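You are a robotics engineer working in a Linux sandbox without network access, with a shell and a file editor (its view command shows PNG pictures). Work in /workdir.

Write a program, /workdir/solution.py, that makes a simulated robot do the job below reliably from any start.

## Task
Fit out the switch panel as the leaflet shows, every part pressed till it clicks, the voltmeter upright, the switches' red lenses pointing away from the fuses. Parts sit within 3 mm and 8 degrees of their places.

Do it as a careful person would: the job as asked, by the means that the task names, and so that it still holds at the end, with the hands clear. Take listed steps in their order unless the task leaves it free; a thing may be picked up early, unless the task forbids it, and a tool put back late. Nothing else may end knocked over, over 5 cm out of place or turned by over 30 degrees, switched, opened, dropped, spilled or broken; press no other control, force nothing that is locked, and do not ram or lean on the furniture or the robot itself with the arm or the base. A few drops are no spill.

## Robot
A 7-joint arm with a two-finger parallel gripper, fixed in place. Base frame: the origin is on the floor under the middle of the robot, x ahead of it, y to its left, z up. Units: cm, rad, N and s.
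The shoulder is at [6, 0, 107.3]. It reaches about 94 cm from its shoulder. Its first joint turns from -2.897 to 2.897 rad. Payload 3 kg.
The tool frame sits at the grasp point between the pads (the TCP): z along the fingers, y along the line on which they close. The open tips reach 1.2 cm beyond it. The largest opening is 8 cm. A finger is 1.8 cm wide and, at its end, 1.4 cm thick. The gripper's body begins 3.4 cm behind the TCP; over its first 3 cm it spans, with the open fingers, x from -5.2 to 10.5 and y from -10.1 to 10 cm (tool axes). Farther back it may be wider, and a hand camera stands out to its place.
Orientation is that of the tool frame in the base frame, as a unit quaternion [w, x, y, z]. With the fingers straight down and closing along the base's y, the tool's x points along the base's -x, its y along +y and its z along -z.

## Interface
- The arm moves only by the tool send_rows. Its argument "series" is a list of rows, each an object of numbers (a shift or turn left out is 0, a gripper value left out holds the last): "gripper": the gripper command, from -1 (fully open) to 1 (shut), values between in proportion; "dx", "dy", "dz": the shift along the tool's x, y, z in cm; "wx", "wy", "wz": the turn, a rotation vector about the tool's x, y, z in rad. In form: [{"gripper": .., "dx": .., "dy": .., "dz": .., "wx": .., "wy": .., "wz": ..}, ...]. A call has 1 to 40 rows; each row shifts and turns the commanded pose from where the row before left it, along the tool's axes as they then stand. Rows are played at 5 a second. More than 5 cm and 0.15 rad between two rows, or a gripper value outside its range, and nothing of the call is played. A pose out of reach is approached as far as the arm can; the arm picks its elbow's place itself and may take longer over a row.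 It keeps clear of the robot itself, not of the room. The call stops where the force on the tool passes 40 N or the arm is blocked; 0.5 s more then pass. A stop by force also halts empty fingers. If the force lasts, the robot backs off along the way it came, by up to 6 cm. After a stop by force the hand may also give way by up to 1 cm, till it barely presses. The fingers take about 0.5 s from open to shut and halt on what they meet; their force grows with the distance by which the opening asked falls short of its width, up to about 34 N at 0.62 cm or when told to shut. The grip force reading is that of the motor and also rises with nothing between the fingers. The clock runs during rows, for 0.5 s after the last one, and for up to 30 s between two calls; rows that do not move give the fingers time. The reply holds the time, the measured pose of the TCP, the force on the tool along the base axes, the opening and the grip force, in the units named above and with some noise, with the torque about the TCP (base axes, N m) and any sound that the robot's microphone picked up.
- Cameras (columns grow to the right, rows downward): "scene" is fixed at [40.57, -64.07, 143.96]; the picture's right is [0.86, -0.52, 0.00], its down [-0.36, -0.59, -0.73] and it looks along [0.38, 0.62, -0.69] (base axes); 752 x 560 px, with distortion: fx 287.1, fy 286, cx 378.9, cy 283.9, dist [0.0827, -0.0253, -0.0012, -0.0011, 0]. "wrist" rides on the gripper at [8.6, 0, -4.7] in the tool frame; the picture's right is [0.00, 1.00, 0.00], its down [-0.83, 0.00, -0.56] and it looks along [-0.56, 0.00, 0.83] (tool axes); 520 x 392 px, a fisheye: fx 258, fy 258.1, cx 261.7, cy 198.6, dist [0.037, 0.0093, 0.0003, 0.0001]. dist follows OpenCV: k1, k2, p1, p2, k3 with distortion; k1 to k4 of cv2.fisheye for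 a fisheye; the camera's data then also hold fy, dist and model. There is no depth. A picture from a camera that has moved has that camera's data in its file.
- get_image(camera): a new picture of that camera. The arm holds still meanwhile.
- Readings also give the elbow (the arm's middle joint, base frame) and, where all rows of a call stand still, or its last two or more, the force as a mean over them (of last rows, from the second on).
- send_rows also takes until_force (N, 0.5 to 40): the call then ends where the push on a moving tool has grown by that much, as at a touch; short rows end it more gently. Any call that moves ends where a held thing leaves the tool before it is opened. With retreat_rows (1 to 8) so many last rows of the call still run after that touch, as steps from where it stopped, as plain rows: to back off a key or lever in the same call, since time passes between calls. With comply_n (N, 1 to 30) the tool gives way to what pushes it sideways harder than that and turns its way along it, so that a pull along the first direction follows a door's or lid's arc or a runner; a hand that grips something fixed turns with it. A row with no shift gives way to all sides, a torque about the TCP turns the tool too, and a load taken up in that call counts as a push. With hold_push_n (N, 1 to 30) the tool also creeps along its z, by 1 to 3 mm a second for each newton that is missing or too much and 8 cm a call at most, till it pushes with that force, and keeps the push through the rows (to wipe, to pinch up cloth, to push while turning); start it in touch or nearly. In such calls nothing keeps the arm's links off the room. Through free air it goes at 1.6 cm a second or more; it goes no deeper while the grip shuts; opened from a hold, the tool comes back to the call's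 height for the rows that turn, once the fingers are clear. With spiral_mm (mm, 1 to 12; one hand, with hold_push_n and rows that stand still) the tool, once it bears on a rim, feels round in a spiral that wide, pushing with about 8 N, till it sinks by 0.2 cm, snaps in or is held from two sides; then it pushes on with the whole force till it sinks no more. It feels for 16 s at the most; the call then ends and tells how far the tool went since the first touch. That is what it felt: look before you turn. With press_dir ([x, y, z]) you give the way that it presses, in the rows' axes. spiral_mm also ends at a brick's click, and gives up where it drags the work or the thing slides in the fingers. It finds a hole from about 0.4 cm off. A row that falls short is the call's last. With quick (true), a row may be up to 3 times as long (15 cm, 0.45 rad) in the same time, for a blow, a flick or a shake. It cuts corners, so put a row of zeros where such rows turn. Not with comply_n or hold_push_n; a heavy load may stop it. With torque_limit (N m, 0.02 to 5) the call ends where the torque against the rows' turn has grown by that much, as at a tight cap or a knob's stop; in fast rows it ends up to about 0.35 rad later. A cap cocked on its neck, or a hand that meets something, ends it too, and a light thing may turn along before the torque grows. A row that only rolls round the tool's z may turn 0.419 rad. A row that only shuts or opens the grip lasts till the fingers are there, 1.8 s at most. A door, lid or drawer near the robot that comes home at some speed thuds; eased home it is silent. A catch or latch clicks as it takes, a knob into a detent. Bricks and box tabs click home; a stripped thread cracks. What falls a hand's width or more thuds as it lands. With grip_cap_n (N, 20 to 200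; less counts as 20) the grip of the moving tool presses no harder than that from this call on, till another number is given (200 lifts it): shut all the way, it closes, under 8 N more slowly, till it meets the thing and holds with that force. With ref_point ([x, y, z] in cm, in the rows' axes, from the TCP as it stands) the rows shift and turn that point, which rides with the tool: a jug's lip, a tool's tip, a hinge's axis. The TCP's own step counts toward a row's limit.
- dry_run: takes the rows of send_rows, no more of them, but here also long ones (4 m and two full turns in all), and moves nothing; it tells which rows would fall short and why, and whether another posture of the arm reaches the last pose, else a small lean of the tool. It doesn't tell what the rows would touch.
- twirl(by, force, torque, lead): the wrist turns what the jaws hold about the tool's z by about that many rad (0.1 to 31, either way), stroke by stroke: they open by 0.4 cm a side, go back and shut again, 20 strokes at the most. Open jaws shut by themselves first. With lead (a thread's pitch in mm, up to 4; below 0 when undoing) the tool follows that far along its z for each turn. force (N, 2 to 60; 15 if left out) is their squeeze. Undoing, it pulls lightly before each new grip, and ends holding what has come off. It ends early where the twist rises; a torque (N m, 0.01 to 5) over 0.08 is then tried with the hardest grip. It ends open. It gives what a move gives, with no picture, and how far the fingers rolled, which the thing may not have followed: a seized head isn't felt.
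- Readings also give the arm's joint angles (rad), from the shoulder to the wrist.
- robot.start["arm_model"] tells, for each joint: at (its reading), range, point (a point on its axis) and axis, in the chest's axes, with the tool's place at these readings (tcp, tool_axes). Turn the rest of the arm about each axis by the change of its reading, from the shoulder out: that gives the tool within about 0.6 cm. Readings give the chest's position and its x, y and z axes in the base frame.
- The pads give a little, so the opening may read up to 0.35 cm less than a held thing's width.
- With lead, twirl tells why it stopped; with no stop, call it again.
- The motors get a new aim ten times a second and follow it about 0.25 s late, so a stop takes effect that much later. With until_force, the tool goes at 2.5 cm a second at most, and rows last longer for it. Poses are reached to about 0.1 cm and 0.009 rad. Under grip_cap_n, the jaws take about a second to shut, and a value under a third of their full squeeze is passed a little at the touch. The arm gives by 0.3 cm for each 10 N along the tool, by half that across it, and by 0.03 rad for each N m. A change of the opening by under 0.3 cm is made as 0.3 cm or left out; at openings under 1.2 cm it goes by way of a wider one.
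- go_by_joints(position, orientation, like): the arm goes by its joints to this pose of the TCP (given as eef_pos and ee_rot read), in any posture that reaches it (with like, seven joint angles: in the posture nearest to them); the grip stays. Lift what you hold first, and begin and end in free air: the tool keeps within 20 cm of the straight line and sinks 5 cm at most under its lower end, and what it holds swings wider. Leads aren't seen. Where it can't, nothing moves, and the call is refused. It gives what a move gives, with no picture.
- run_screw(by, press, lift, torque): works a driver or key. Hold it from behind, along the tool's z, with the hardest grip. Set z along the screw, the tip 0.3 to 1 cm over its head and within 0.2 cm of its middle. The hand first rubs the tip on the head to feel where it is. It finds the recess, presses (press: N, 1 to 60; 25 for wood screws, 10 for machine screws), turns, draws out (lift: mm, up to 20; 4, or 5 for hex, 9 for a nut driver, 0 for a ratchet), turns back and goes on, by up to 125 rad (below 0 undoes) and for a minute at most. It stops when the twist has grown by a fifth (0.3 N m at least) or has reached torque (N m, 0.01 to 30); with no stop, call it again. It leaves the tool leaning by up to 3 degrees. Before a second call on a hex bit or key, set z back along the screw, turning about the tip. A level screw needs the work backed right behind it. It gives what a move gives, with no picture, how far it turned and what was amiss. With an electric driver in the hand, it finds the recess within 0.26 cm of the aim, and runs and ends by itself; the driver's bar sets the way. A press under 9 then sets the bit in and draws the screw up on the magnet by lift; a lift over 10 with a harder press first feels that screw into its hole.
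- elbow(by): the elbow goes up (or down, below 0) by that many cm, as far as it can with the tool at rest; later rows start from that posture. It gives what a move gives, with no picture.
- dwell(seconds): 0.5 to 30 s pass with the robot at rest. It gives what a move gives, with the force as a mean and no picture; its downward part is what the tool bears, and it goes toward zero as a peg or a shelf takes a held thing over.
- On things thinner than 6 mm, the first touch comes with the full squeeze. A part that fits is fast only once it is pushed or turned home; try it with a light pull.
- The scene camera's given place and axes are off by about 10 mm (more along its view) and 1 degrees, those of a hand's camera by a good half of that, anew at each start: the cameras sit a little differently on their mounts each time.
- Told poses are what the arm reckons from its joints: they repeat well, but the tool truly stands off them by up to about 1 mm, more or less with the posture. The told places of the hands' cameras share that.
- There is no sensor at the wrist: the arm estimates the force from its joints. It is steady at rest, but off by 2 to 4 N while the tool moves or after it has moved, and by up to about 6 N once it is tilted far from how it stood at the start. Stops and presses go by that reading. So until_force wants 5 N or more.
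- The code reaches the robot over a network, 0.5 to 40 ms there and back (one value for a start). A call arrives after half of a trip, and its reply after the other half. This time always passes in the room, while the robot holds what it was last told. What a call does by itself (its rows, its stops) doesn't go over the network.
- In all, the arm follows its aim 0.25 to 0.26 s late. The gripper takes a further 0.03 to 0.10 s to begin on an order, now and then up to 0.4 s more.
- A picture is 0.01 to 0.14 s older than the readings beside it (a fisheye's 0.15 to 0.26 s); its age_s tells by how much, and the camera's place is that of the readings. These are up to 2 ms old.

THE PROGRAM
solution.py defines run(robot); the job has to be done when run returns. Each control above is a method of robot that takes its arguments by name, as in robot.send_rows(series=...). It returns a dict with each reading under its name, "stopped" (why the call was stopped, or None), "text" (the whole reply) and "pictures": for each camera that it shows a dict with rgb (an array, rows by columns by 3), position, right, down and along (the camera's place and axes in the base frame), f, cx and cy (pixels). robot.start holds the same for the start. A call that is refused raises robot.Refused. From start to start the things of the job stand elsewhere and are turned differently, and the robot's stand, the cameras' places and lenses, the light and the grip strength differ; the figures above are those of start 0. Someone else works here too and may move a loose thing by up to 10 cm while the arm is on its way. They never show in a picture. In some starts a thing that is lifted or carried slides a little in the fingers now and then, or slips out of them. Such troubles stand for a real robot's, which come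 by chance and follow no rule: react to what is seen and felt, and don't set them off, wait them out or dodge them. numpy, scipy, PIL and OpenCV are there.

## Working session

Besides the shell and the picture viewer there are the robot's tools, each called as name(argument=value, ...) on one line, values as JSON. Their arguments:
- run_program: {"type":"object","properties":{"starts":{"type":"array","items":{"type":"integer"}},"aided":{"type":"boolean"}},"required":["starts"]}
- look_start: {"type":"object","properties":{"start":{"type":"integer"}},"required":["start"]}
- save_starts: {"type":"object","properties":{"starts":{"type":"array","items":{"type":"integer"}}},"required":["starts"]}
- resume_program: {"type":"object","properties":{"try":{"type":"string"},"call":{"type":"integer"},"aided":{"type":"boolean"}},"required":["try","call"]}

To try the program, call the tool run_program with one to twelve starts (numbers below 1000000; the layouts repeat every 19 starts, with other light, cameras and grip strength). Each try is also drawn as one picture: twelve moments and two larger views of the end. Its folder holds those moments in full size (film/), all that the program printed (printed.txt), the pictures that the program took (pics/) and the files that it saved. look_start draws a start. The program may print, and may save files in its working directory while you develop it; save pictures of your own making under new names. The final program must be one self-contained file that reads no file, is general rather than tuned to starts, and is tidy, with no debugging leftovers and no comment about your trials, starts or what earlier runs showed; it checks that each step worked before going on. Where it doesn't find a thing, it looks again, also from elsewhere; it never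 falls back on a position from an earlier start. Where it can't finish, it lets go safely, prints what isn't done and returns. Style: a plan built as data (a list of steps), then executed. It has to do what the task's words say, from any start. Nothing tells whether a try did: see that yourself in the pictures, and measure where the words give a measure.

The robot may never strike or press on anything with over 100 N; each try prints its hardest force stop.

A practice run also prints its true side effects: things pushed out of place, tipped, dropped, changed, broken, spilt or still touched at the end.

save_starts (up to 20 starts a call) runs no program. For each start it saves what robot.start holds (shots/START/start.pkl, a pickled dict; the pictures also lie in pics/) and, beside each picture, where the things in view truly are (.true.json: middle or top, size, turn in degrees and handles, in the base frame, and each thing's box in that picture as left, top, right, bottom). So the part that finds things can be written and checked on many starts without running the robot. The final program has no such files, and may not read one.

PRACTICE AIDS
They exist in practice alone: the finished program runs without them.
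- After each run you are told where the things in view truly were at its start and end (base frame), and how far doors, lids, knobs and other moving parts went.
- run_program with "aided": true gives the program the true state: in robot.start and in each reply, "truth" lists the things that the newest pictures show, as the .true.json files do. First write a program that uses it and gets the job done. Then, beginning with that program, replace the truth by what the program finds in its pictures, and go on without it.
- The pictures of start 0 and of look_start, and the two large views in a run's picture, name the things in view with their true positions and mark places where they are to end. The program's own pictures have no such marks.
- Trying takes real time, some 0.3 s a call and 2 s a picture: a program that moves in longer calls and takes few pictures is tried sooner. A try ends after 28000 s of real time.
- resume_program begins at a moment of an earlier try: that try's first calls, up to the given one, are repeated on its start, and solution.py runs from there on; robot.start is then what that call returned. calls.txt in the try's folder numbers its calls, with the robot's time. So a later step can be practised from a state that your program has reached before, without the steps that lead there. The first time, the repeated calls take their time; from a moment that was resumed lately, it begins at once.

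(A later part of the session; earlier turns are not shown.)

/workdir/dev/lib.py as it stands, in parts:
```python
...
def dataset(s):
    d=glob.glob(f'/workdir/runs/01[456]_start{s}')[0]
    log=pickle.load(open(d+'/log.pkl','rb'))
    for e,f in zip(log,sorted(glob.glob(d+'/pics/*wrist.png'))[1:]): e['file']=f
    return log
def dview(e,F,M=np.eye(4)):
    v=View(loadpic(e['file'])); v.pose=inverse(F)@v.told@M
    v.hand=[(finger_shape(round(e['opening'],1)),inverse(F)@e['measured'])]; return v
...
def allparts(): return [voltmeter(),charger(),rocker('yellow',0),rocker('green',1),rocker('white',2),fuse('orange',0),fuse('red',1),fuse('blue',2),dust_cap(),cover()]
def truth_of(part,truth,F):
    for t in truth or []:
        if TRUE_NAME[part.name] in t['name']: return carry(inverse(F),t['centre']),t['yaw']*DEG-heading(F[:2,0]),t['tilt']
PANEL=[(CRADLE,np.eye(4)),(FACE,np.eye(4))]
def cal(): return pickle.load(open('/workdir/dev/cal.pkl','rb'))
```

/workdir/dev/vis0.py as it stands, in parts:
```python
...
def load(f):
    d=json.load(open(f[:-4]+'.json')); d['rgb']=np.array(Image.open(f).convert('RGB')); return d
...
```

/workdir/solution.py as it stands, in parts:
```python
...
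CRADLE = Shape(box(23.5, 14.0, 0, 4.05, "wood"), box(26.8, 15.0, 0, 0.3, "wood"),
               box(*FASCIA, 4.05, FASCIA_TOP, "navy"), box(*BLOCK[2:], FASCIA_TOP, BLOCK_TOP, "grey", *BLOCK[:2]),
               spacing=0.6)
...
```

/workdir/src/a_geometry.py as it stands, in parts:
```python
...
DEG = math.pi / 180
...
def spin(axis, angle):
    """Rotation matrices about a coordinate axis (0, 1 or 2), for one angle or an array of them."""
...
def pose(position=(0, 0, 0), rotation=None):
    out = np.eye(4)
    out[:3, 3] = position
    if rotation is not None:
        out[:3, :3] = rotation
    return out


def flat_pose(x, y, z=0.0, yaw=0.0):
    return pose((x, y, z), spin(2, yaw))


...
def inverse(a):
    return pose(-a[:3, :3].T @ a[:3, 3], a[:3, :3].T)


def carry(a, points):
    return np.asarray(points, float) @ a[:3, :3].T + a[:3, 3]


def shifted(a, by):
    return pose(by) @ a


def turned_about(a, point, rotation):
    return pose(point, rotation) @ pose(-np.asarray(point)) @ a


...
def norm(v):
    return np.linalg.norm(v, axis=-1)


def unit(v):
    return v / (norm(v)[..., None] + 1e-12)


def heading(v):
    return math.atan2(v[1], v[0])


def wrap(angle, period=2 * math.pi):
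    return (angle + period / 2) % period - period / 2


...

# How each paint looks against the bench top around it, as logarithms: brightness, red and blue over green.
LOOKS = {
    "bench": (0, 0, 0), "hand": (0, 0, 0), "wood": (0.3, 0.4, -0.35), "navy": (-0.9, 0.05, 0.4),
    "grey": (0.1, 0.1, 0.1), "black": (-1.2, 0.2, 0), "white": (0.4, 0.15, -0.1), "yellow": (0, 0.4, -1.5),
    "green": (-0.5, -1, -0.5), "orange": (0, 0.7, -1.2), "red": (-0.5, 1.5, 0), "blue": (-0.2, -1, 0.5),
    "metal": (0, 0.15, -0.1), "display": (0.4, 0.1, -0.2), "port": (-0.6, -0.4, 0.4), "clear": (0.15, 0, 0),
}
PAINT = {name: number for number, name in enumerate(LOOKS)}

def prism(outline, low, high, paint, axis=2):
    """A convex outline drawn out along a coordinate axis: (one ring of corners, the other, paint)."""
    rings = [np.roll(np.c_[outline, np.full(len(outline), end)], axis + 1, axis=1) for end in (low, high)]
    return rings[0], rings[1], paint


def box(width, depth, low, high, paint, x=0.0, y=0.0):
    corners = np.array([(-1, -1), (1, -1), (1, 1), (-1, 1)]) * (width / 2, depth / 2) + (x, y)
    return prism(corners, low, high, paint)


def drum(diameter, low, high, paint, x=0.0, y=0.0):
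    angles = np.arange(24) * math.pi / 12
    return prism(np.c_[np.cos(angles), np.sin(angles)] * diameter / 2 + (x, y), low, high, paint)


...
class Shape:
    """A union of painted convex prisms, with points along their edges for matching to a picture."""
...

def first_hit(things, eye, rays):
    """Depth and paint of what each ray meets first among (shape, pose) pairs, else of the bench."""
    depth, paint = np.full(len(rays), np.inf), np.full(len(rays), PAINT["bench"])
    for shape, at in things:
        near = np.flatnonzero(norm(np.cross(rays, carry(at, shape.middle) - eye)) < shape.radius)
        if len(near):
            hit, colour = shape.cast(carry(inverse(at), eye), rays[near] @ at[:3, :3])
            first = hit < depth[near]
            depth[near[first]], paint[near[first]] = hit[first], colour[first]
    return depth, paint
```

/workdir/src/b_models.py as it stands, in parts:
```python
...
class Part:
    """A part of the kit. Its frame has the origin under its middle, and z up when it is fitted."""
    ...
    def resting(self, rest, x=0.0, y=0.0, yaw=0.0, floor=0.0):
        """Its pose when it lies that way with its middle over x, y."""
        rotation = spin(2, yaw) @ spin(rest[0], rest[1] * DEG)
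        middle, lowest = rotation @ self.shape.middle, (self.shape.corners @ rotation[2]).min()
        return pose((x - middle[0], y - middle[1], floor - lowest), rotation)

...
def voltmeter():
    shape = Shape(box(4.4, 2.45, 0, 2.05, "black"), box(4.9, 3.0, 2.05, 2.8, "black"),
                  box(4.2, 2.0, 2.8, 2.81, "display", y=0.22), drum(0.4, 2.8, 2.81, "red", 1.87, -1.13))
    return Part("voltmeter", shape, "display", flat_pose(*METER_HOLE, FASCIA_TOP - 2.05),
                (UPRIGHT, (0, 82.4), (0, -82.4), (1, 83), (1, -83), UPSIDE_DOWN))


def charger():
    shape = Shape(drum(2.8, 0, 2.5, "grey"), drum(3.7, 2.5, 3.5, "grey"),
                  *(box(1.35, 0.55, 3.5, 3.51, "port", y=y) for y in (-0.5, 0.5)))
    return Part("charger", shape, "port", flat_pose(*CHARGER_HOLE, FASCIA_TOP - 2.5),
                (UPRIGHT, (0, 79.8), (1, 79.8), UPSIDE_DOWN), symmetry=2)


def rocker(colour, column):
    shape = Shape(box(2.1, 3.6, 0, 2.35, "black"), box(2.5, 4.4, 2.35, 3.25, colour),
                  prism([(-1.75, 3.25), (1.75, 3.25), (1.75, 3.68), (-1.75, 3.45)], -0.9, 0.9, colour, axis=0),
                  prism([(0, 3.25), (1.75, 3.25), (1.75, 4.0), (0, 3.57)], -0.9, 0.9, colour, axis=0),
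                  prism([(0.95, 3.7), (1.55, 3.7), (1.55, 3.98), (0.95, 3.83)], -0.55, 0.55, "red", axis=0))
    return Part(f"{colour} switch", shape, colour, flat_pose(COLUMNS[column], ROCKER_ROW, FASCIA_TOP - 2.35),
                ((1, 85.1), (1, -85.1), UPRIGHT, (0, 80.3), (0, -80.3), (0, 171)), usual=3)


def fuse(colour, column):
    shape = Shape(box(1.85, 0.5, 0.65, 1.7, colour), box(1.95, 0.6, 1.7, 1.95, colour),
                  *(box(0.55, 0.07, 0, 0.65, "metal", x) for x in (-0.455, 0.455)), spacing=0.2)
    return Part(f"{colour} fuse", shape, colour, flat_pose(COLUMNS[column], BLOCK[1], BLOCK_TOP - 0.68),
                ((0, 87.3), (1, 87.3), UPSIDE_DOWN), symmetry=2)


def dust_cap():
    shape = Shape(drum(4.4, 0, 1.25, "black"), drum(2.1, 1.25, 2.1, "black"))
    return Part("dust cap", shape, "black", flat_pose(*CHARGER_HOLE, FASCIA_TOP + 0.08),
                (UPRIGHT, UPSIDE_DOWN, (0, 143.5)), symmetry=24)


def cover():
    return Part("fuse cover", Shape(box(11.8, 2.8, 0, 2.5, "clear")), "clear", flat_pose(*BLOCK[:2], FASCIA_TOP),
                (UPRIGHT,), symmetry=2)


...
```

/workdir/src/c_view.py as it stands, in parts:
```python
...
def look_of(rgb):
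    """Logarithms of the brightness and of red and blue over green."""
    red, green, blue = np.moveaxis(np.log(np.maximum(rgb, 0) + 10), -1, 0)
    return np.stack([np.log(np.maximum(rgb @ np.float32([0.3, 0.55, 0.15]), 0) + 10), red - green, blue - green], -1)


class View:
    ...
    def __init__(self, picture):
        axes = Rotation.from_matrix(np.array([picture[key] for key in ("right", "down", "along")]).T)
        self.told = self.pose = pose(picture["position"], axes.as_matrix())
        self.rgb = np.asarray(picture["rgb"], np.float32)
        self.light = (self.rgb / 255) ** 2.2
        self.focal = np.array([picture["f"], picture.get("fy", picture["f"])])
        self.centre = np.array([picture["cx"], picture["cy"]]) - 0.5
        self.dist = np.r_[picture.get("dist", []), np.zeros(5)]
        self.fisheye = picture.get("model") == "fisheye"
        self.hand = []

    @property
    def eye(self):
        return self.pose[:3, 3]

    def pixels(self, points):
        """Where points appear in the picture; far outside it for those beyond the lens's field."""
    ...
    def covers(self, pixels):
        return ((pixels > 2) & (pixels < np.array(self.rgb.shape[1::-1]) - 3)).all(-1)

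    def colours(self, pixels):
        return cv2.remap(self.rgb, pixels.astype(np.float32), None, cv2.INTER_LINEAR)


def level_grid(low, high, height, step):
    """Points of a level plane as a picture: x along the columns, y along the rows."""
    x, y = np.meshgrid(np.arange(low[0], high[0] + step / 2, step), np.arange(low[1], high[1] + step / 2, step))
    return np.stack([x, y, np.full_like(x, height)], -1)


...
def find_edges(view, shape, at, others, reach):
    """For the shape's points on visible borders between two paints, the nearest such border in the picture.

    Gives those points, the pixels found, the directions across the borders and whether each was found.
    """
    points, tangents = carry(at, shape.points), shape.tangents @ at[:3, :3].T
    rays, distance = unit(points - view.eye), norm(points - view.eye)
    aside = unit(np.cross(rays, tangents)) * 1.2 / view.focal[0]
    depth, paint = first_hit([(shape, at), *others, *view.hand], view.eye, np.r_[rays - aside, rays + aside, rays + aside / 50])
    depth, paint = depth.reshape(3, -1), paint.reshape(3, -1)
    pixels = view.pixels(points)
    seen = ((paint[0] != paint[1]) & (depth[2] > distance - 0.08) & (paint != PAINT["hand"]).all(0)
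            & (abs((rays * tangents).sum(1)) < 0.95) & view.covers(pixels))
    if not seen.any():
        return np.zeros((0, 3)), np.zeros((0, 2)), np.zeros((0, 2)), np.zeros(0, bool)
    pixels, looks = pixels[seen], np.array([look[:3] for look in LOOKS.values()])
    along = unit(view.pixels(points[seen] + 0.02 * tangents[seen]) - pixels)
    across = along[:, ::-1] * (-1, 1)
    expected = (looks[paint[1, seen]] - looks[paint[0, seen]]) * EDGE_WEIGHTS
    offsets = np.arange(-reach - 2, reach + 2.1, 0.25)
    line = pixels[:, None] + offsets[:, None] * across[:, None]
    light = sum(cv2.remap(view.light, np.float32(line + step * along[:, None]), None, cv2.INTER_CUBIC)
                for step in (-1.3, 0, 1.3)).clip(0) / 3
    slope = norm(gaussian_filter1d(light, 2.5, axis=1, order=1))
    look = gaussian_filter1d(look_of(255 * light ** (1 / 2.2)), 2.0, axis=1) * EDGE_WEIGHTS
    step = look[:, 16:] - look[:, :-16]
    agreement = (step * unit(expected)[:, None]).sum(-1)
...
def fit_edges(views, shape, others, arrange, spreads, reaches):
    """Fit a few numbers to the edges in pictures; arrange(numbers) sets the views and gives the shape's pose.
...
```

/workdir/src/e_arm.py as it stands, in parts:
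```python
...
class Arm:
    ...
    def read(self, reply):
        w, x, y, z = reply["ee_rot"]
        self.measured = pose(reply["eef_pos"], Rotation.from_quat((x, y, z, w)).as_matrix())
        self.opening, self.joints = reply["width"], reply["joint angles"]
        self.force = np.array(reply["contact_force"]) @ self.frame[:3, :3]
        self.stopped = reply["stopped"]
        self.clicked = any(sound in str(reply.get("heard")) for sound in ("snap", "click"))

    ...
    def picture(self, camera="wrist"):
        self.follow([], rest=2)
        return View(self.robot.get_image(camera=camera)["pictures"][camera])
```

```bash
cd /workdir; python3 - <<'EOF'
p='src/b_models.py'; s=open(p).read()
s=s.replace('''box(4.4, 2.45, 0, 2.05, "black"), box(4.9, 3.0, 2.05, 2.8, "black"),
                  box(4.2, 2.0, 2.8, 2.81, "display", y=0.22), drum(0.4, 2.8, 2.81, "red", 1.87, -1.13))''','''box(4.48, 2.58, 0, 2.0, "black"), box(4.88, 2.96, 2.0, 2.78, "black"),
                  box(4.0, 1.9, 2.78, 2.79, "display", y=0.21), box(0.28, 0.28, 2.78, 2.79, "red", 1.82, -1.1))''').replace("FASCIA_TOP - 2.05","FASCIA_TOP - 2.0")
s=s.replace('''drum(2.8, 0, 2.5, "grey"), drum(3.7, 2.5, 3.5, "grey"),
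                  *(box(1.35, 0.55, 3.5, 3.51, "port", y=y)''','''drum(2.86, 0, 2.45, "grey"), drum(3.68, 2.45, 3.41, "grey"),
                  *(box(1.38, 0.62, 3.41, 3.42, "port", y=y)''')
a=s.index('    shape = Shape(box(2.1, 3.6'); b=s.index('    return Part(f"{colour} switch"')
s=s[:a]+'''    shape = Shape(box(2.08, 3.68, 0.04, 2.45, "black"), box(2.36, 4.34, 2.45, 3.22, colour),
                  prism([(-1.78, 3.22), (1.78, 3.22), (1.78, 3.75), (-1.78, 3.48)], -0.9, 0.9, colour, axis=0),
                  prism([(0, 3.22), (1.78, 3.22), (1.78, 3.98), (0, 3.59)], -0.9, 0.9, colour, axis=0),
                  prism([(0.95, 3.7), (1.55, 3.7), (1.55, 3.96), (0.95, 3.83)], -0.55, 0.55, "red", axis=0))
'''+s[b:]
s=s.replace("FASCIA_TOP - 2.35","FASCIA_TOP - 2.4")
s=s.replace('''box(1.85, 0.5, 0.65, 1.7, colour), box(1.95, 0.6, 1.7, 1.95, colour),
                  *(box(0.55, 0.07, 0, 0.65, "metal", x) for x in (-0.455, 0.455))''','''box(1.8, 0.46, 0.66, 1.7, colour), box(1.88, 0.54, 1.7, 1.92, colour),
                  *(box(0.53, 0.07, 0, 0.66, "metal", x) for x in (-0.46, 0.46))''')
s=s.replace('drum(4.4, 0, 1.25, "black"), drum(2.1, 1.25, 2.1, "black")','drum(4.42, 0, 1.1, "black"), drum(2.1, 1.1, 2.1, "black")')
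s=s.replace('box(11.8, 2.8, 0, 2.5, "clear")','box(11.7, 2.72, 0, 2.48, "clear")')
open(p,'w').write(s)
EOF
cat > /tmp/t.py <<'EOF'
exec(open('/workdir/dev/lib.py').read())
C=cal();D=pickle.load(open('/workdir/dev/poses.pkl','rb'));P={p.name:p for p in allparts()}
S={k:[] for k in LOOKS};B=[]
rng=np.random.default_rng(0)
for d in D:
    if d['share']<0.5: continue
    p=P[d['name']];v=dview(d['e'],*C[d['s']]);h=d['pose'];mid=carry(h,p.shape.middle);half=p.shape.radius+1.5
    g=level_grid(mid[:2]-half,mid[:2]+half,mid[2],0.12);px=v.pixels(g);rays=unit(g-v.eye).reshape(-1,3)
    dep,pa=first_hit([(p.shape,h)]+PANEL+v.hand,v.eye,rays);pa=pa.reshape(g.shape[:2])
    lk=look_of(v.colours(px));ok=v.covers(px)
    bare=(pa==0)&ok
    if bare.mean()<0.3: continue
    ref=np.median(lk[bare],0);B.append(np.r_[d['s'],ref]);lk=lk-ref
    for k,n in PAINT.items():
        m=(pa==n)&ok
        if k not in('metal','port','red'): m=cv2.erode(m.astype(np.uint8),np.ones((3,3)))>0
        if k=='red' and 'fuse' not in p.name: continue
        if k=='grey' and p.name!='charger': continue
        if m.sum()>5: S[k].append(lk[m][rng.integers(m.sum(),size=60)])
for k,x in S.items():
    if x:
        x=np.concatenate(x);q=np.percentile(x,[3,16,50,84,97],axis=0)
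        print('%-8s'%k,len(x),*[q[:,i].round(2) for i in range(3)],'corr',np.corrcoef(x.T)[[0,0,1],[1,2,2]].round(1))
B=np.array(B)
for s in range(0,19,2): print(s,np.percentile(B[B[:,0]==s][:,1:],[5,50,95],axis=0).T.round(2).tolist())
pickle.dump(S,open('/workdir/dev/cols.pkl','wb'))
EOF
time python3 /tmp/t.py
```

```text
bench    35880 [-0.58 -0.18  0.01  0.13  0.27] [-0.08 -0.02 -0.    0.02  0.07] [-0.12 -0.02  0.    0.01  0.04] corr [ 0.3  0.2 -0.5]
hand     540 [-1.47 -1.16 -0.72  0.03  0.59] [-0.02  0.01  0.08  0.14  0.17] [-0.15 -0.08 -0.02  0.01  0.09] corr [-0.2  0.1 -0.3]
wood     6000 [-0.41 -0.11  0.26  0.58  0.82] [-0.04  0.22  0.26  0.32  0.42] [-0.87 -0.49 -0.31 -0.24 -0.  ] corr [-0.   0.5 -0.8]
navy     1200 [-1.69 -1.18 -0.97 -0.81 -0.39] [-0.23 -0.06  0.04  0.16  0.3 ] [-0.11  0.17  0.34  0.48  0.7 ] corr [ 0.1 -0.3 -0.8]
grey     3480 [-0.82 -0.18  0.16  0.28  0.42] [0.   0.06 0.08 0.12 0.18] [-0.04 -0.01  0.    0.02  0.07] corr [ 0.3  0.1 -0.5]
black    18600 [-2.01 -1.65 -1.31 -1.03 -0.66] [-0.16  0.02  0.16  0.27  0.37] [-0.42 -0.22 -0.04  0.09  0.21] corr [ 0.1 -0.2 -0.2]
white    3180 [-0.11  0.32  0.56  0.74  0.87] [0.09 0.11 0.13 0.19 0.22] [-0.14 -0.07 -0.05 -0.03  0.01] corr [ 0.   0.7 -0.2]
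yellow   3900 [-0.31  0.11  0.37  0.54  0.77] [0.26 0.29 0.31 0.36 0.39] [-2.44 -2.26 -1.93 -1.43 -0.99] corr [ 0.2 -0.2 -0.3]
green    3780 [-0.82 -0.47 -0.18  0.03  0.2 ] [-1.69 -1.51 -1.28 -0.96 -0.61] [-1.03 -0.84 -0.73 -0.61 -0.45] corr [0.1 0.3 0.6]
orange   3420 [-0.27  0.03  0.13  0.22  0.36] [0.5  0.56 0.59 0.63 0.67] [-1.92 -1.76 -1.51 -1.14 -0.7 ] corr [ 0.3 -0.3 -0.7]
red      4020 [-0.82 -0.57 -0.44 -0.27 -0.08] [0.47 0.91 1.59 1.84 2.01] [-0.62 -0.45 -0.23 -0.06  0.  ] corr [-0.4  0.1 -0.6]
blue     3480 [-0.75 -0.47 -0.35 -0.17 -0.01] [-1.26 -1.12 -0.9  -0.63 -0.35] [0.46 0.56 0.61 0.65 0.71] corr [-0.2  0.2 -0.7]
metal    10680 [-0.7  -0.41 -0.11  0.15  0.41] [-0.06  0.03  0.09  0.23  0.46] [-0.4  -0.15 -0.07 -0.02  0.18] corr [ 0.1  0.1 -0.7]
display  3960 [-0.13  0.22  0.35  0.47  0.6 ] [-0.32 -0.    0.01  0.03  0.06] [-0.23 -0.2  -0.18 -0.16  0.28] corr [ 0.2  0.  -0.9]
port     3480 [-1.27 -0.83 -0.41 -0.    0.26] [-0.57 -0.36 -0.07  0.08  0.15] [-0.    0.04  0.26  0.47  0.55] corr [ 0.4 -0.5 -0.9]
clear    2880 [0.01 0.1  0.2  0.3  0.42] [-0.    0.02  0.03  0.04  0.06] [-0.02 -0.01  0.    0.01  0.03] corr [ 0.3  0.5 -0.2]
0 [[3.71, 4.15, 4.77], [-0.23, -0.17, -0.1], [-0.0, 0.03, 0.04]]
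2 [[4.07, 4.51, 4.75], [-0.13, -0.09, -0.07], [0.02, 0.04, 0.05]]
4 [[4.61, 4.84, 5.0], [-0.1, -0.09, -0.08], [0.01, 0.02, 0.03]]
6 [[4.11, 4.52, 4.77], [-0.19, -0.15, -0.13], [0.03, 0.05, 0.05]]
8 [[4.3, 4.61, 4.85], [-0.14, -0.12, -0.1], [0.06, 0.07, 0.07]]
10 [[4.32, 4.8, 5.06], [-0.08, -0.05, -0.03], [-0.05, -0.02, -0.0]]
12 [[4.06, 4.53, 4.79], [-0.17, -0.1, -0.08], [-0.02, -0.0, 0.01]]
14 [[4.41, 4.67, 4.92], [-0.09, -0.09, -0.08], [-0.07, -0.03, -0.02]]
16 [[4.5, 4.8, 4.94], [-0.05, -0.04, 0.29], [-0.47, -0.0, 0.01]]
18 [[4.43, 4.71, 4.89], [-0.17, -0.13, -0.12], [0.03, 0.04, 0.05]]
real	0m11.502s
user	0m17.170s
sys	0m0.276s
```

```bash
cd /workdir; python3 - <<'EOF'
p='src/a_geometry.py'; s=open(p).read()
a=s.index('# How each paint looks'); b=s.index('PAINT = {')
s=s[:a]+'''# How each paint looks against the bench top around it: the logarithms of its brightness and of its red and
# blue over its green, then how much each of them varies.
LOOKS = {
    "bench": (-0.05, 0.00, 0.00, 0.22, 0.035, 0.035),
    "hand": (0.00, 0.00, 0.00, 1.00, 0.200, 0.200),
    "wood": (0.25, 0.27, -0.37, 0.35, 0.080, 0.170),
    "navy": (-0.95, 0.04, 0.33, 0.35, 0.130, 0.180),
    "grey": (0.08, 0.09, 0.00, 0.28, 0.040, 0.035),
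    "black": (-1.30, 0.15, -0.05, 0.35, 0.140, 0.160),
    "white": (0.52, 0.14, -0.05, 0.25, 0.045, 0.040),
    "yellow": (0.33, 0.32, -1.85, 0.28, 0.070, 0.450),
    "green": (-0.22, -1.22, -0.73, 0.27, 0.320, 0.160),
    "orange": (0.12, 0.59, -1.45, 0.22, 0.070, 0.350),
    "red": (-0.43, 1.45, -0.25, 0.25, 0.450, 0.200),
    "blue": (-0.33, -0.87, 0.60, 0.22, 0.270, 0.090),
    "metal": (0.00, 0.10, -0.06, 0.30, 0.080, 0.080),
    "display": (0.33, 0.01, -0.18, 0.20, 0.040, 0.040),
    "port": (-0.45, -0.15, 0.27, 0.40, 0.220, 0.180),
    "clear": (0.20, 0.03, 0.00, 0.10, 0.030, 0.030),
}
MEAN_LOOK, LOOK_SPREAD = np.hsplit(np.float32(list(LOOKS.values())), 2)
'''+s[b:]
s=s.replace('''def first_hit(things, eye, rays):
    """Depth and paint of what each ray meets first among (shape, pose) pairs, else of the bench."""
    depth,''','''def first_hit(things, eye, rays):
    """Depth and paint of what each ray meets first among (shape, pose) pairs, else of the bench."""
    size, rays = rays.shape[:-1], rays.reshape(-1, 3)
    depth,''').replace("    return depth, paint\n","    return depth.reshape(size), paint.reshape(size)\n")
open(p,'w').write(s)
p='src/c_view.py'; s=open(p).read()
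s=s.replace('''view.eye, np.r_[rays - aside, rays + aside, rays + aside / 50])
    depth, paint = depth.reshape(3, -1), paint.reshape(3, -1)
''','''view.eye,
                             np.array([rays - aside, rays + aside, rays + aside / 50]))
''').replace("    pixels, looks = pixels[seen], np.array([look[:3] for look in LOOKS.values()])\n","    pixels = pixels[seen]\n").replace("(looks[paint[1, seen]] - looks[paint[0, seen]])","(MEAN_LOOK[paint[1, seen]] - MEAN_LOOK[paint[0, seen]])")
s=s.replace("        self.hand = []\n","        self.hand, self.bench = [], None\n")
open(p,'w').write(s)
EOF
cat > src/d_find.py <<'EOF'


# ---------------------------------------------------------------- finding things

MAP_LOW, MAP_HIGH, MAP_STEP = np.array([-52.0, -28.0]), np.array([52.0, 38.0]), 0.4
MAP = level_grid(MAP_LOW, MAP_HIGH, 0.0, MAP_STEP)
PANEL = [(CRADLE, np.eye(4)), (FACE, np.eye(4))]


def on_map(image, points):
    return cv2.remap(image, np.float32((points[..., :2] - MAP_LOW) / MAP_STEP), None, cv2.INTER_LINEAR,
                     borderMode=cv2.BORDER_REPLICATE)


def disc_mean(image, radius):
    size = 2 * round(radius / MAP_STEP) + 1
    disc = cv2.getStructuringElement(cv2.MORPH_ELLIPSE, (size, size)).astype(np.float32)
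    return cv2.filter2D(np.float32(image), -1, disc / disc.sum())


def bench_look(view):
    """A map of how the bench top looks in this picture: the median around each place, and the median of all."""
    if view.bench is None:
        pixels = view.pixels(MAP)
        seen = view.covers(pixels) & np.isinf(first_hit(PANEL + view.hand, view.eye, unit(MAP - view.eye))[0])
        look = look_of(view.colours(pixels))
        cool = seen & (look[..., 1] < np.percentile(look[seen][:, 1], 25) + 0.08) if seen.any() else ~seen
        usual = np.median(look[cool], 0)
        neutral = np.indices(seen.shape).sum(0)[..., None] % 2 * 255
        coded = np.where(seen[..., None], ((look - usual) * (80, 200, 200) + 128).clip(1, 254), neutral)
        local = (cv2.medianBlur(np.uint8(coded.round()), 25) - 128.0) / (80, 200, 200)
        trusted = (disc_mean(seen, 5) > 0.2) & (local[..., 1] < 0.1) & (local[..., 2] > -0.08) & (abs(local[..., 0]) < 1.2)
        view.bench = np.float32(usual + local * trusted[..., None]), usual
    return view.bench


def log_density(look, paint):
    spread = LOOK_SPREAD[paint]
    return -4 * np.log1p((((look - MEAN_LOOK[paint]) / spread) ** 2).sum(-1) / 5) - np.log(spread.prod(-1)) - 2.6


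def evidence(view, grid, paints, others, rise):
    """For each paint, from -1 to 1, how much better it explains the picture at these points than what is known.

    Known things count as hiding a point where they stand more than rise over it.
    """
    pixels, rays = view.pixels(grid), unit(grid - view.eye)
    depth, backdrop = first_hit(others + view.hand, view.eye, rays)
    open_to_view = view.covers(pixels) & (view.eye[2] + np.minimum(depth, 1e3) * rays[..., 2] < grid[..., 2] + rise)
    look = look_of(view.colours(pixels)) - on_map(bench_look(view)[0], grid)
    known = np.logaddexp(log_density(look, backdrop), -3.5)
    gain = np.stack([log_density(look, paint) - known for paint in paints], -1)
    return np.float32(np.tanh(gain / 2.5) * open_to_view[..., None]), open_to_view


@dataclass
class Sighting:
    pose: np.ndarray
    support: float      # the evidence summed over the part's area
    colour: float       # the mean evidence for its telling paint
    edges: float        # the share of its edges that are found
    exposed: float      # the share of it that is in view

    @property
    def merit(self):
        return min(self.colour, 0.7) + self.edges + 0.3 * self.exposed

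    @property
    def credible(self):
        return self.colour > 0.2 and self.edges > 0.35 and self.exposed > 0.5


def window(view, part, middle, margin, step):
    """A level grid around a place that takes in the part as the camera sees it."""
    half = part.shape.radius * min(norm(view.eye - middle) / max(view.eye[2] - middle[2], 0.1), 2.5)
    count = math.ceil(half / step) + math.ceil(margin / step)
    return level_grid(middle[:2] - count * step, middle[:2] + count * step, middle[2], step)


def judge(view, part, at, others, edges):
    """How well the picture bears out the part at a pose."""
    grid = window(view, part, carry(at, part.shape.middle), 0, 0.1)
    depth, paint = first_hit([(part.shape, at)], view.eye, unit(grid - view.eye))
    inside, paints = np.isfinite(depth), np.unique(part.shape.paints)
    gain, open_to_view = evidence(view, grid[inside][None], paints, others, 1.0)
    gain = gain[0, np.arange(inside.sum()), np.searchsorted(paints, paint[inside])]
    telling = (paint[inside] == PAINT[part.paint]) & open_to_view[0]
    return Sighting(at, gain.sum() * 0.01, gain[telling].mean() if telling.sum() > 10 else gain.mean() - 0.3,
                    edges, open_to_view.mean())


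def refine(view, part, at, others, reaches=(4, 2.5, 2)):
    """The pose of a resting part, shifted and turned to fit the edges in the picture."""
    middle = carry(at, part.shape.middle)

    def arrange(numbers):
        return shifted(turned_about(at, middle, spin(2, numbers[2])), (*numbers[:2], 0))

    numbers, share = fit_edges([view], part.shape, others, arrange, (0.6, 0.6, 0.3), reaches)
    return judge(view, part, arrange(numbers), others, share)


def match(view, part, place, margin, rests, others, floor=0.0):
    """The best sighting of the part within the margin of a place, resting in one of these ways."""
    step = 0.11 if part.shape.radius < 2 else 0.2 if part.shape.radius < 4 else 0.3
    middle = carry(part.resting(rests[0], *place[:2], 0, floor), part.shape.middle)
    paints = np.unique(part.shape.paints)
    gain, _ = evidence(view, window(view, part, middle, margin, step), paints, others, 1.0)
    rays = unit(window(view, part, middle, 0, step) - view.eye)
    guesses = {}
    for rest in rests:
        for yaw in np.arange(0, 360 / (part.symmetry if rest == UPRIGHT else 1), 10) * DEG:
            at = part.resting(rest, *place[:2], yaw, floor)
            depth, paint = first_hit([(part.shape, at)], view.eye, rays)
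            scores = cv2.matchTemplate(gain, np.float32((paint[..., None] == paints) & np.isfinite(depth)[..., None]), cv2.TM_CCORR)
            _, score, _, corner = cv2.minMaxLoc(scores)
            guesses[rest, yaw] = score, shifted(at, (*(np.array(corner) - len(scores) // 2) * step, 0))
    chosen = []
    for rest, yaw in sorted(guesses, key=lambda key: -guesses[key][0]):
        distinct = all(rest != other or abs(wrap(yaw - other_yaw)) > 1 for other, other_yaw in chosen)
        if not chosen or distinct and len(chosen) < 3 and guesses[rest, yaw][0] > 0.8 * guesses[chosen[0]][0]:
            chosen.append((rest, yaw))
    sightings = [refine(view, part, guesses[key][1], others) for key in chosen]
    return max(sightings, key=lambda seen: seen.support + 0.05 * abs(seen.support) * seen.edges)


def likely_places(view, part, others, floor=0.0):
    """Spots of the part's telling paint in a picture, as (strength, place)."""
    grid = MAP + (0, 0, floor + carry(part.resting(part.rests[0]), part.shape.middle)[2] * 1.4)
    gain = evidence(view, grid, [PAINT[part.paint]], others, 1.0)[0][..., 0].clip(0)
    radius = {"black": 1.6, "clear": 1.3, "display": 0.8}.get(part.paint, 0.5)
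    spots = disc_mean(gain, radius) - disc_mean(gain, 4 * radius)
    spots *= (view.eye[2] / norm(grid - view.eye)).clip(0, 0.85)
    peaks = (spots == cv2.dilate(spots, np.ones((11, 11)))) & (spots > 0.06)
    return list(zip(spots[peaks], grid[peaks]))


def search(views, part, others, allowed, rests, floor=0.0):
    """Credible sightings of the part in the pictures, the best first; allowed tells where it may lie."""
    spots = [(strength, place, view) for view in views for strength, place in likely_places(view, part, others, floor)
             if allowed(place)]
    tried, found = [], []
    for _, place, view in sorted(spots, key=lambda spot: -spot[0]):
        if sum(norm(place - other) < 3 for other in tried) >= 2:
            continue
        tried.append(place)
        seen = match(view, part, place, part.shape.radius * 0.8 + 0.3, rests, others, floor)
        if seen.credible:
            found.append(seen)
        if len(tried) >= 8 or found and len(tried) >= 3:
            break
    return sorted(found, key=lambda seen: -seen.merit)


def find_leaflet(views):
    """The pose of the leaflet, from the line where its white sheet meets the bench; None where it isn't seen."""
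    paper, count = np.zeros((2,) + MAP.shape[:2], np.float32)
    for view in views:
        pixels = view.pixels(MAP)
        seen = view.covers(pixels) & np.isinf(first_hit(PANEL + view.hand, view.eye, unit(MAP - view.eye))[0])
        look = look_of(view.colours(pixels)) - bench_look(view)[1]
        paper += seen * np.tanh((look[..., 0] + 4 * look[..., 1].clip(-0.2, 0.15) - 0.6) * 3)
        count += seen
    paper /= np.maximum(count, 2)
    around = level_grid((-24, -24), (24, 24), 0, MAP_STEP)
    best = 0.3, None
    for yaw in np.arange(-30, 31, 2) * DEG:
        x, y, _ = np.moveaxis(around @ spin(2, yaw), -1, 0)
        sheet, before = (abs(x) < 21) & (y > 0) & (y < 1.5), (abs(x) < 21) & (y < 0) & (y > -1.5)
        beside = (abs(abs(x) - 22.3) < 1) & (abs(y - 0.5) < 1)
        pattern = sheet / sheet.sum() - 0.8 * before / before.sum() - 0.2 * beside / beside.sum()
        score = cv2.filter2D(paper, -1, pattern / 2, borderType=cv2.BORDER_CONSTANT) * (MAP[..., 1] > 7) * (abs(MAP[..., 0]) < 30)
        if score.max() > best[0]:
            best = score.max(), flat_pose(*MAP.reshape(-1, 3)[score.argmax()], yaw)
    return best[1]
EOF
cat > /tmp/t.py <<'EOF'
exec(open('/workdir/dev/lib.py').read())
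C=cal()
def one(s):
    L=dataset(s);F,M=C[s];views=[dview(e,F,M) for e in L[5:11]];t0=time.time()
    lf=find_leaflet(views);tl=[t for e in L for t in e['truth'] if t['name']=='leaflet'][0]
    c=carry(inverse(F),tl['centre']);out='%d leaflet %s %.0f'%(s,(carry(lf,(0,9.65,13.3))-c)[:2].round(1),wrap(heading(lf[:2,0])+heading(F[:2,0])-tl['yaw']*DEG)/DEG)
    others=PANEL+[(LEAFLET,lf)]
    for p in allparts():
        r=search(views,p,others,lambda q:abs(q[0])<40 and -22<q[1]<34,p.rests[:p.usual])
        T=[t for e in L[5:11] for t in [truth_of(p,e['truth'],F)] if t]
        if not r: out+='\n   %s NOT FOUND %s'%(p.name,T[-1][0] if T else None); continue
        b=r[0];mid=carry(b.pose,p.shape.middle);err=min(norm(mid[:2]-t[0][:2]) for t in T) if T else -1
        false=[x for x in r if norm(carry(x.pose,p.shape.middle)-mid)>2]
        if err>0.3 or err<0 or b.merit<1.4 or (false and false[0].merit>b.merit-0.35): out+='\n   %s err %.2f at %s col %.2f edge %.2f exp %.2f'%(p.name,err,mid.round(1),b.colour,b.edges,b.exposed)+''.join(' | false %s col %.2f edge %.2f'%(carry(x.pose,p.shape.middle).round(1),x.colour,x.edges) for x in false[:1])
        others.append((p.shape,b.pose))
    return out+'  [%.0fs]'%(time.time()-t0)
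import multiprocessing as mp
cv2.setNumThreads(1)
with mp.Pool(2) as P:
    for o in P.imap(one,range(19)): print(o)
EOF
export OMP_NUM_THREADS=1 OPENBLAS_NUM_THREADS=1; time python3 /tmp/t.py
```

```text
0 leaflet [0.3 0.6] 0  [9s]
1 leaflet [0.5 0.6] -1  [9s]
2 leaflet [-0.5  0.3] -1  [10s]
3 leaflet [0.5 0.6] 0  [9s]
4 leaflet [-0.7  0.1] -1
   fuse cover err 37.41 at [-27.3  18.9   1.2] col 0.76 edge 0.72 exp 0.63 | false [-24.6  19.    1.2] col 0.72 edge 0.64  [10s]
5 leaflet [0.6 0.5] 0
   charger NOT FOUND [-23.992 -15.007   1.714]
   fuse cover NOT FOUND [  0.189 -17.854   1.214]  [10s]
6 leaflet [-0.4  0.6] 0  [8s]
7 leaflet [-0.1  0.5] 1
   fuse cover err 1.22 at [  9.7 -12.8   1.2] col 0.41 edge 0.76 exp 0.90  [8s]
8 leaflet [-0.5  0.4] 0
   charger NOT FOUND [  3.108 -10.945   1.566]
   fuse cover NOT FOUND [ 13.924 -14.56    1.066]  [9s]
9 leaflet [-0.1  0.3] 1  [8s]
10 leaflet [-0.6  0.6] -0
   fuse cover err 22.90 at [-19.5  21.7   1.2] col 0.79 edge 0.66 exp 0.65  [9s]
11 leaflet [0.6 0.3] 1  [9s]
12 leaflet [-0.6  0.3] 1
   charger NOT FOUND [-30.773   5.821   1.719]
   fuse cover err 0.51 at [ 11.7 -12.8   1.2] col 0.37 edge 0.55 exp 1.00  [9s]
13 leaflet [-0.6  0.6] 0
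   charger NOT FOUND [-21.2   -16.186   1.71 ]  [10s]
14 leaflet [-0.3  0.4] -1
   fuse cover err 0.12 at [ 2.8 10.6  1.2] col 0.31 edge 1.00 exp 0.98 | false [-22.4  19.4   1.2] col 0.47 edge 0.63  [8s]
15 leaflet [0.2 0.6] -1  [8s]
16 leaflet [-1.1  0.5] -0
   white switch err 13.97 at [ 6.9 15.3  2. ] col 0.41 edge 0.40 exp 0.82
   fuse cover err 44.45 at [-22.6  18.5   1.2] col 0.79 edge 0.66 exp 0.63  [7s]
17 leaflet [-0.1  0.4] -1  [6s]
18 leaflet [0.1 0.7] 0
   charger NOT FOUND [-0.116 12.57   1.629]
   orange fuse err 0.78 at [11.8 13.9  0.2] col 0.72 edge 0.62 exp 1.00  [9s]
real	1m27.630s
user	2m42.801s
sys	0m1.565s
```

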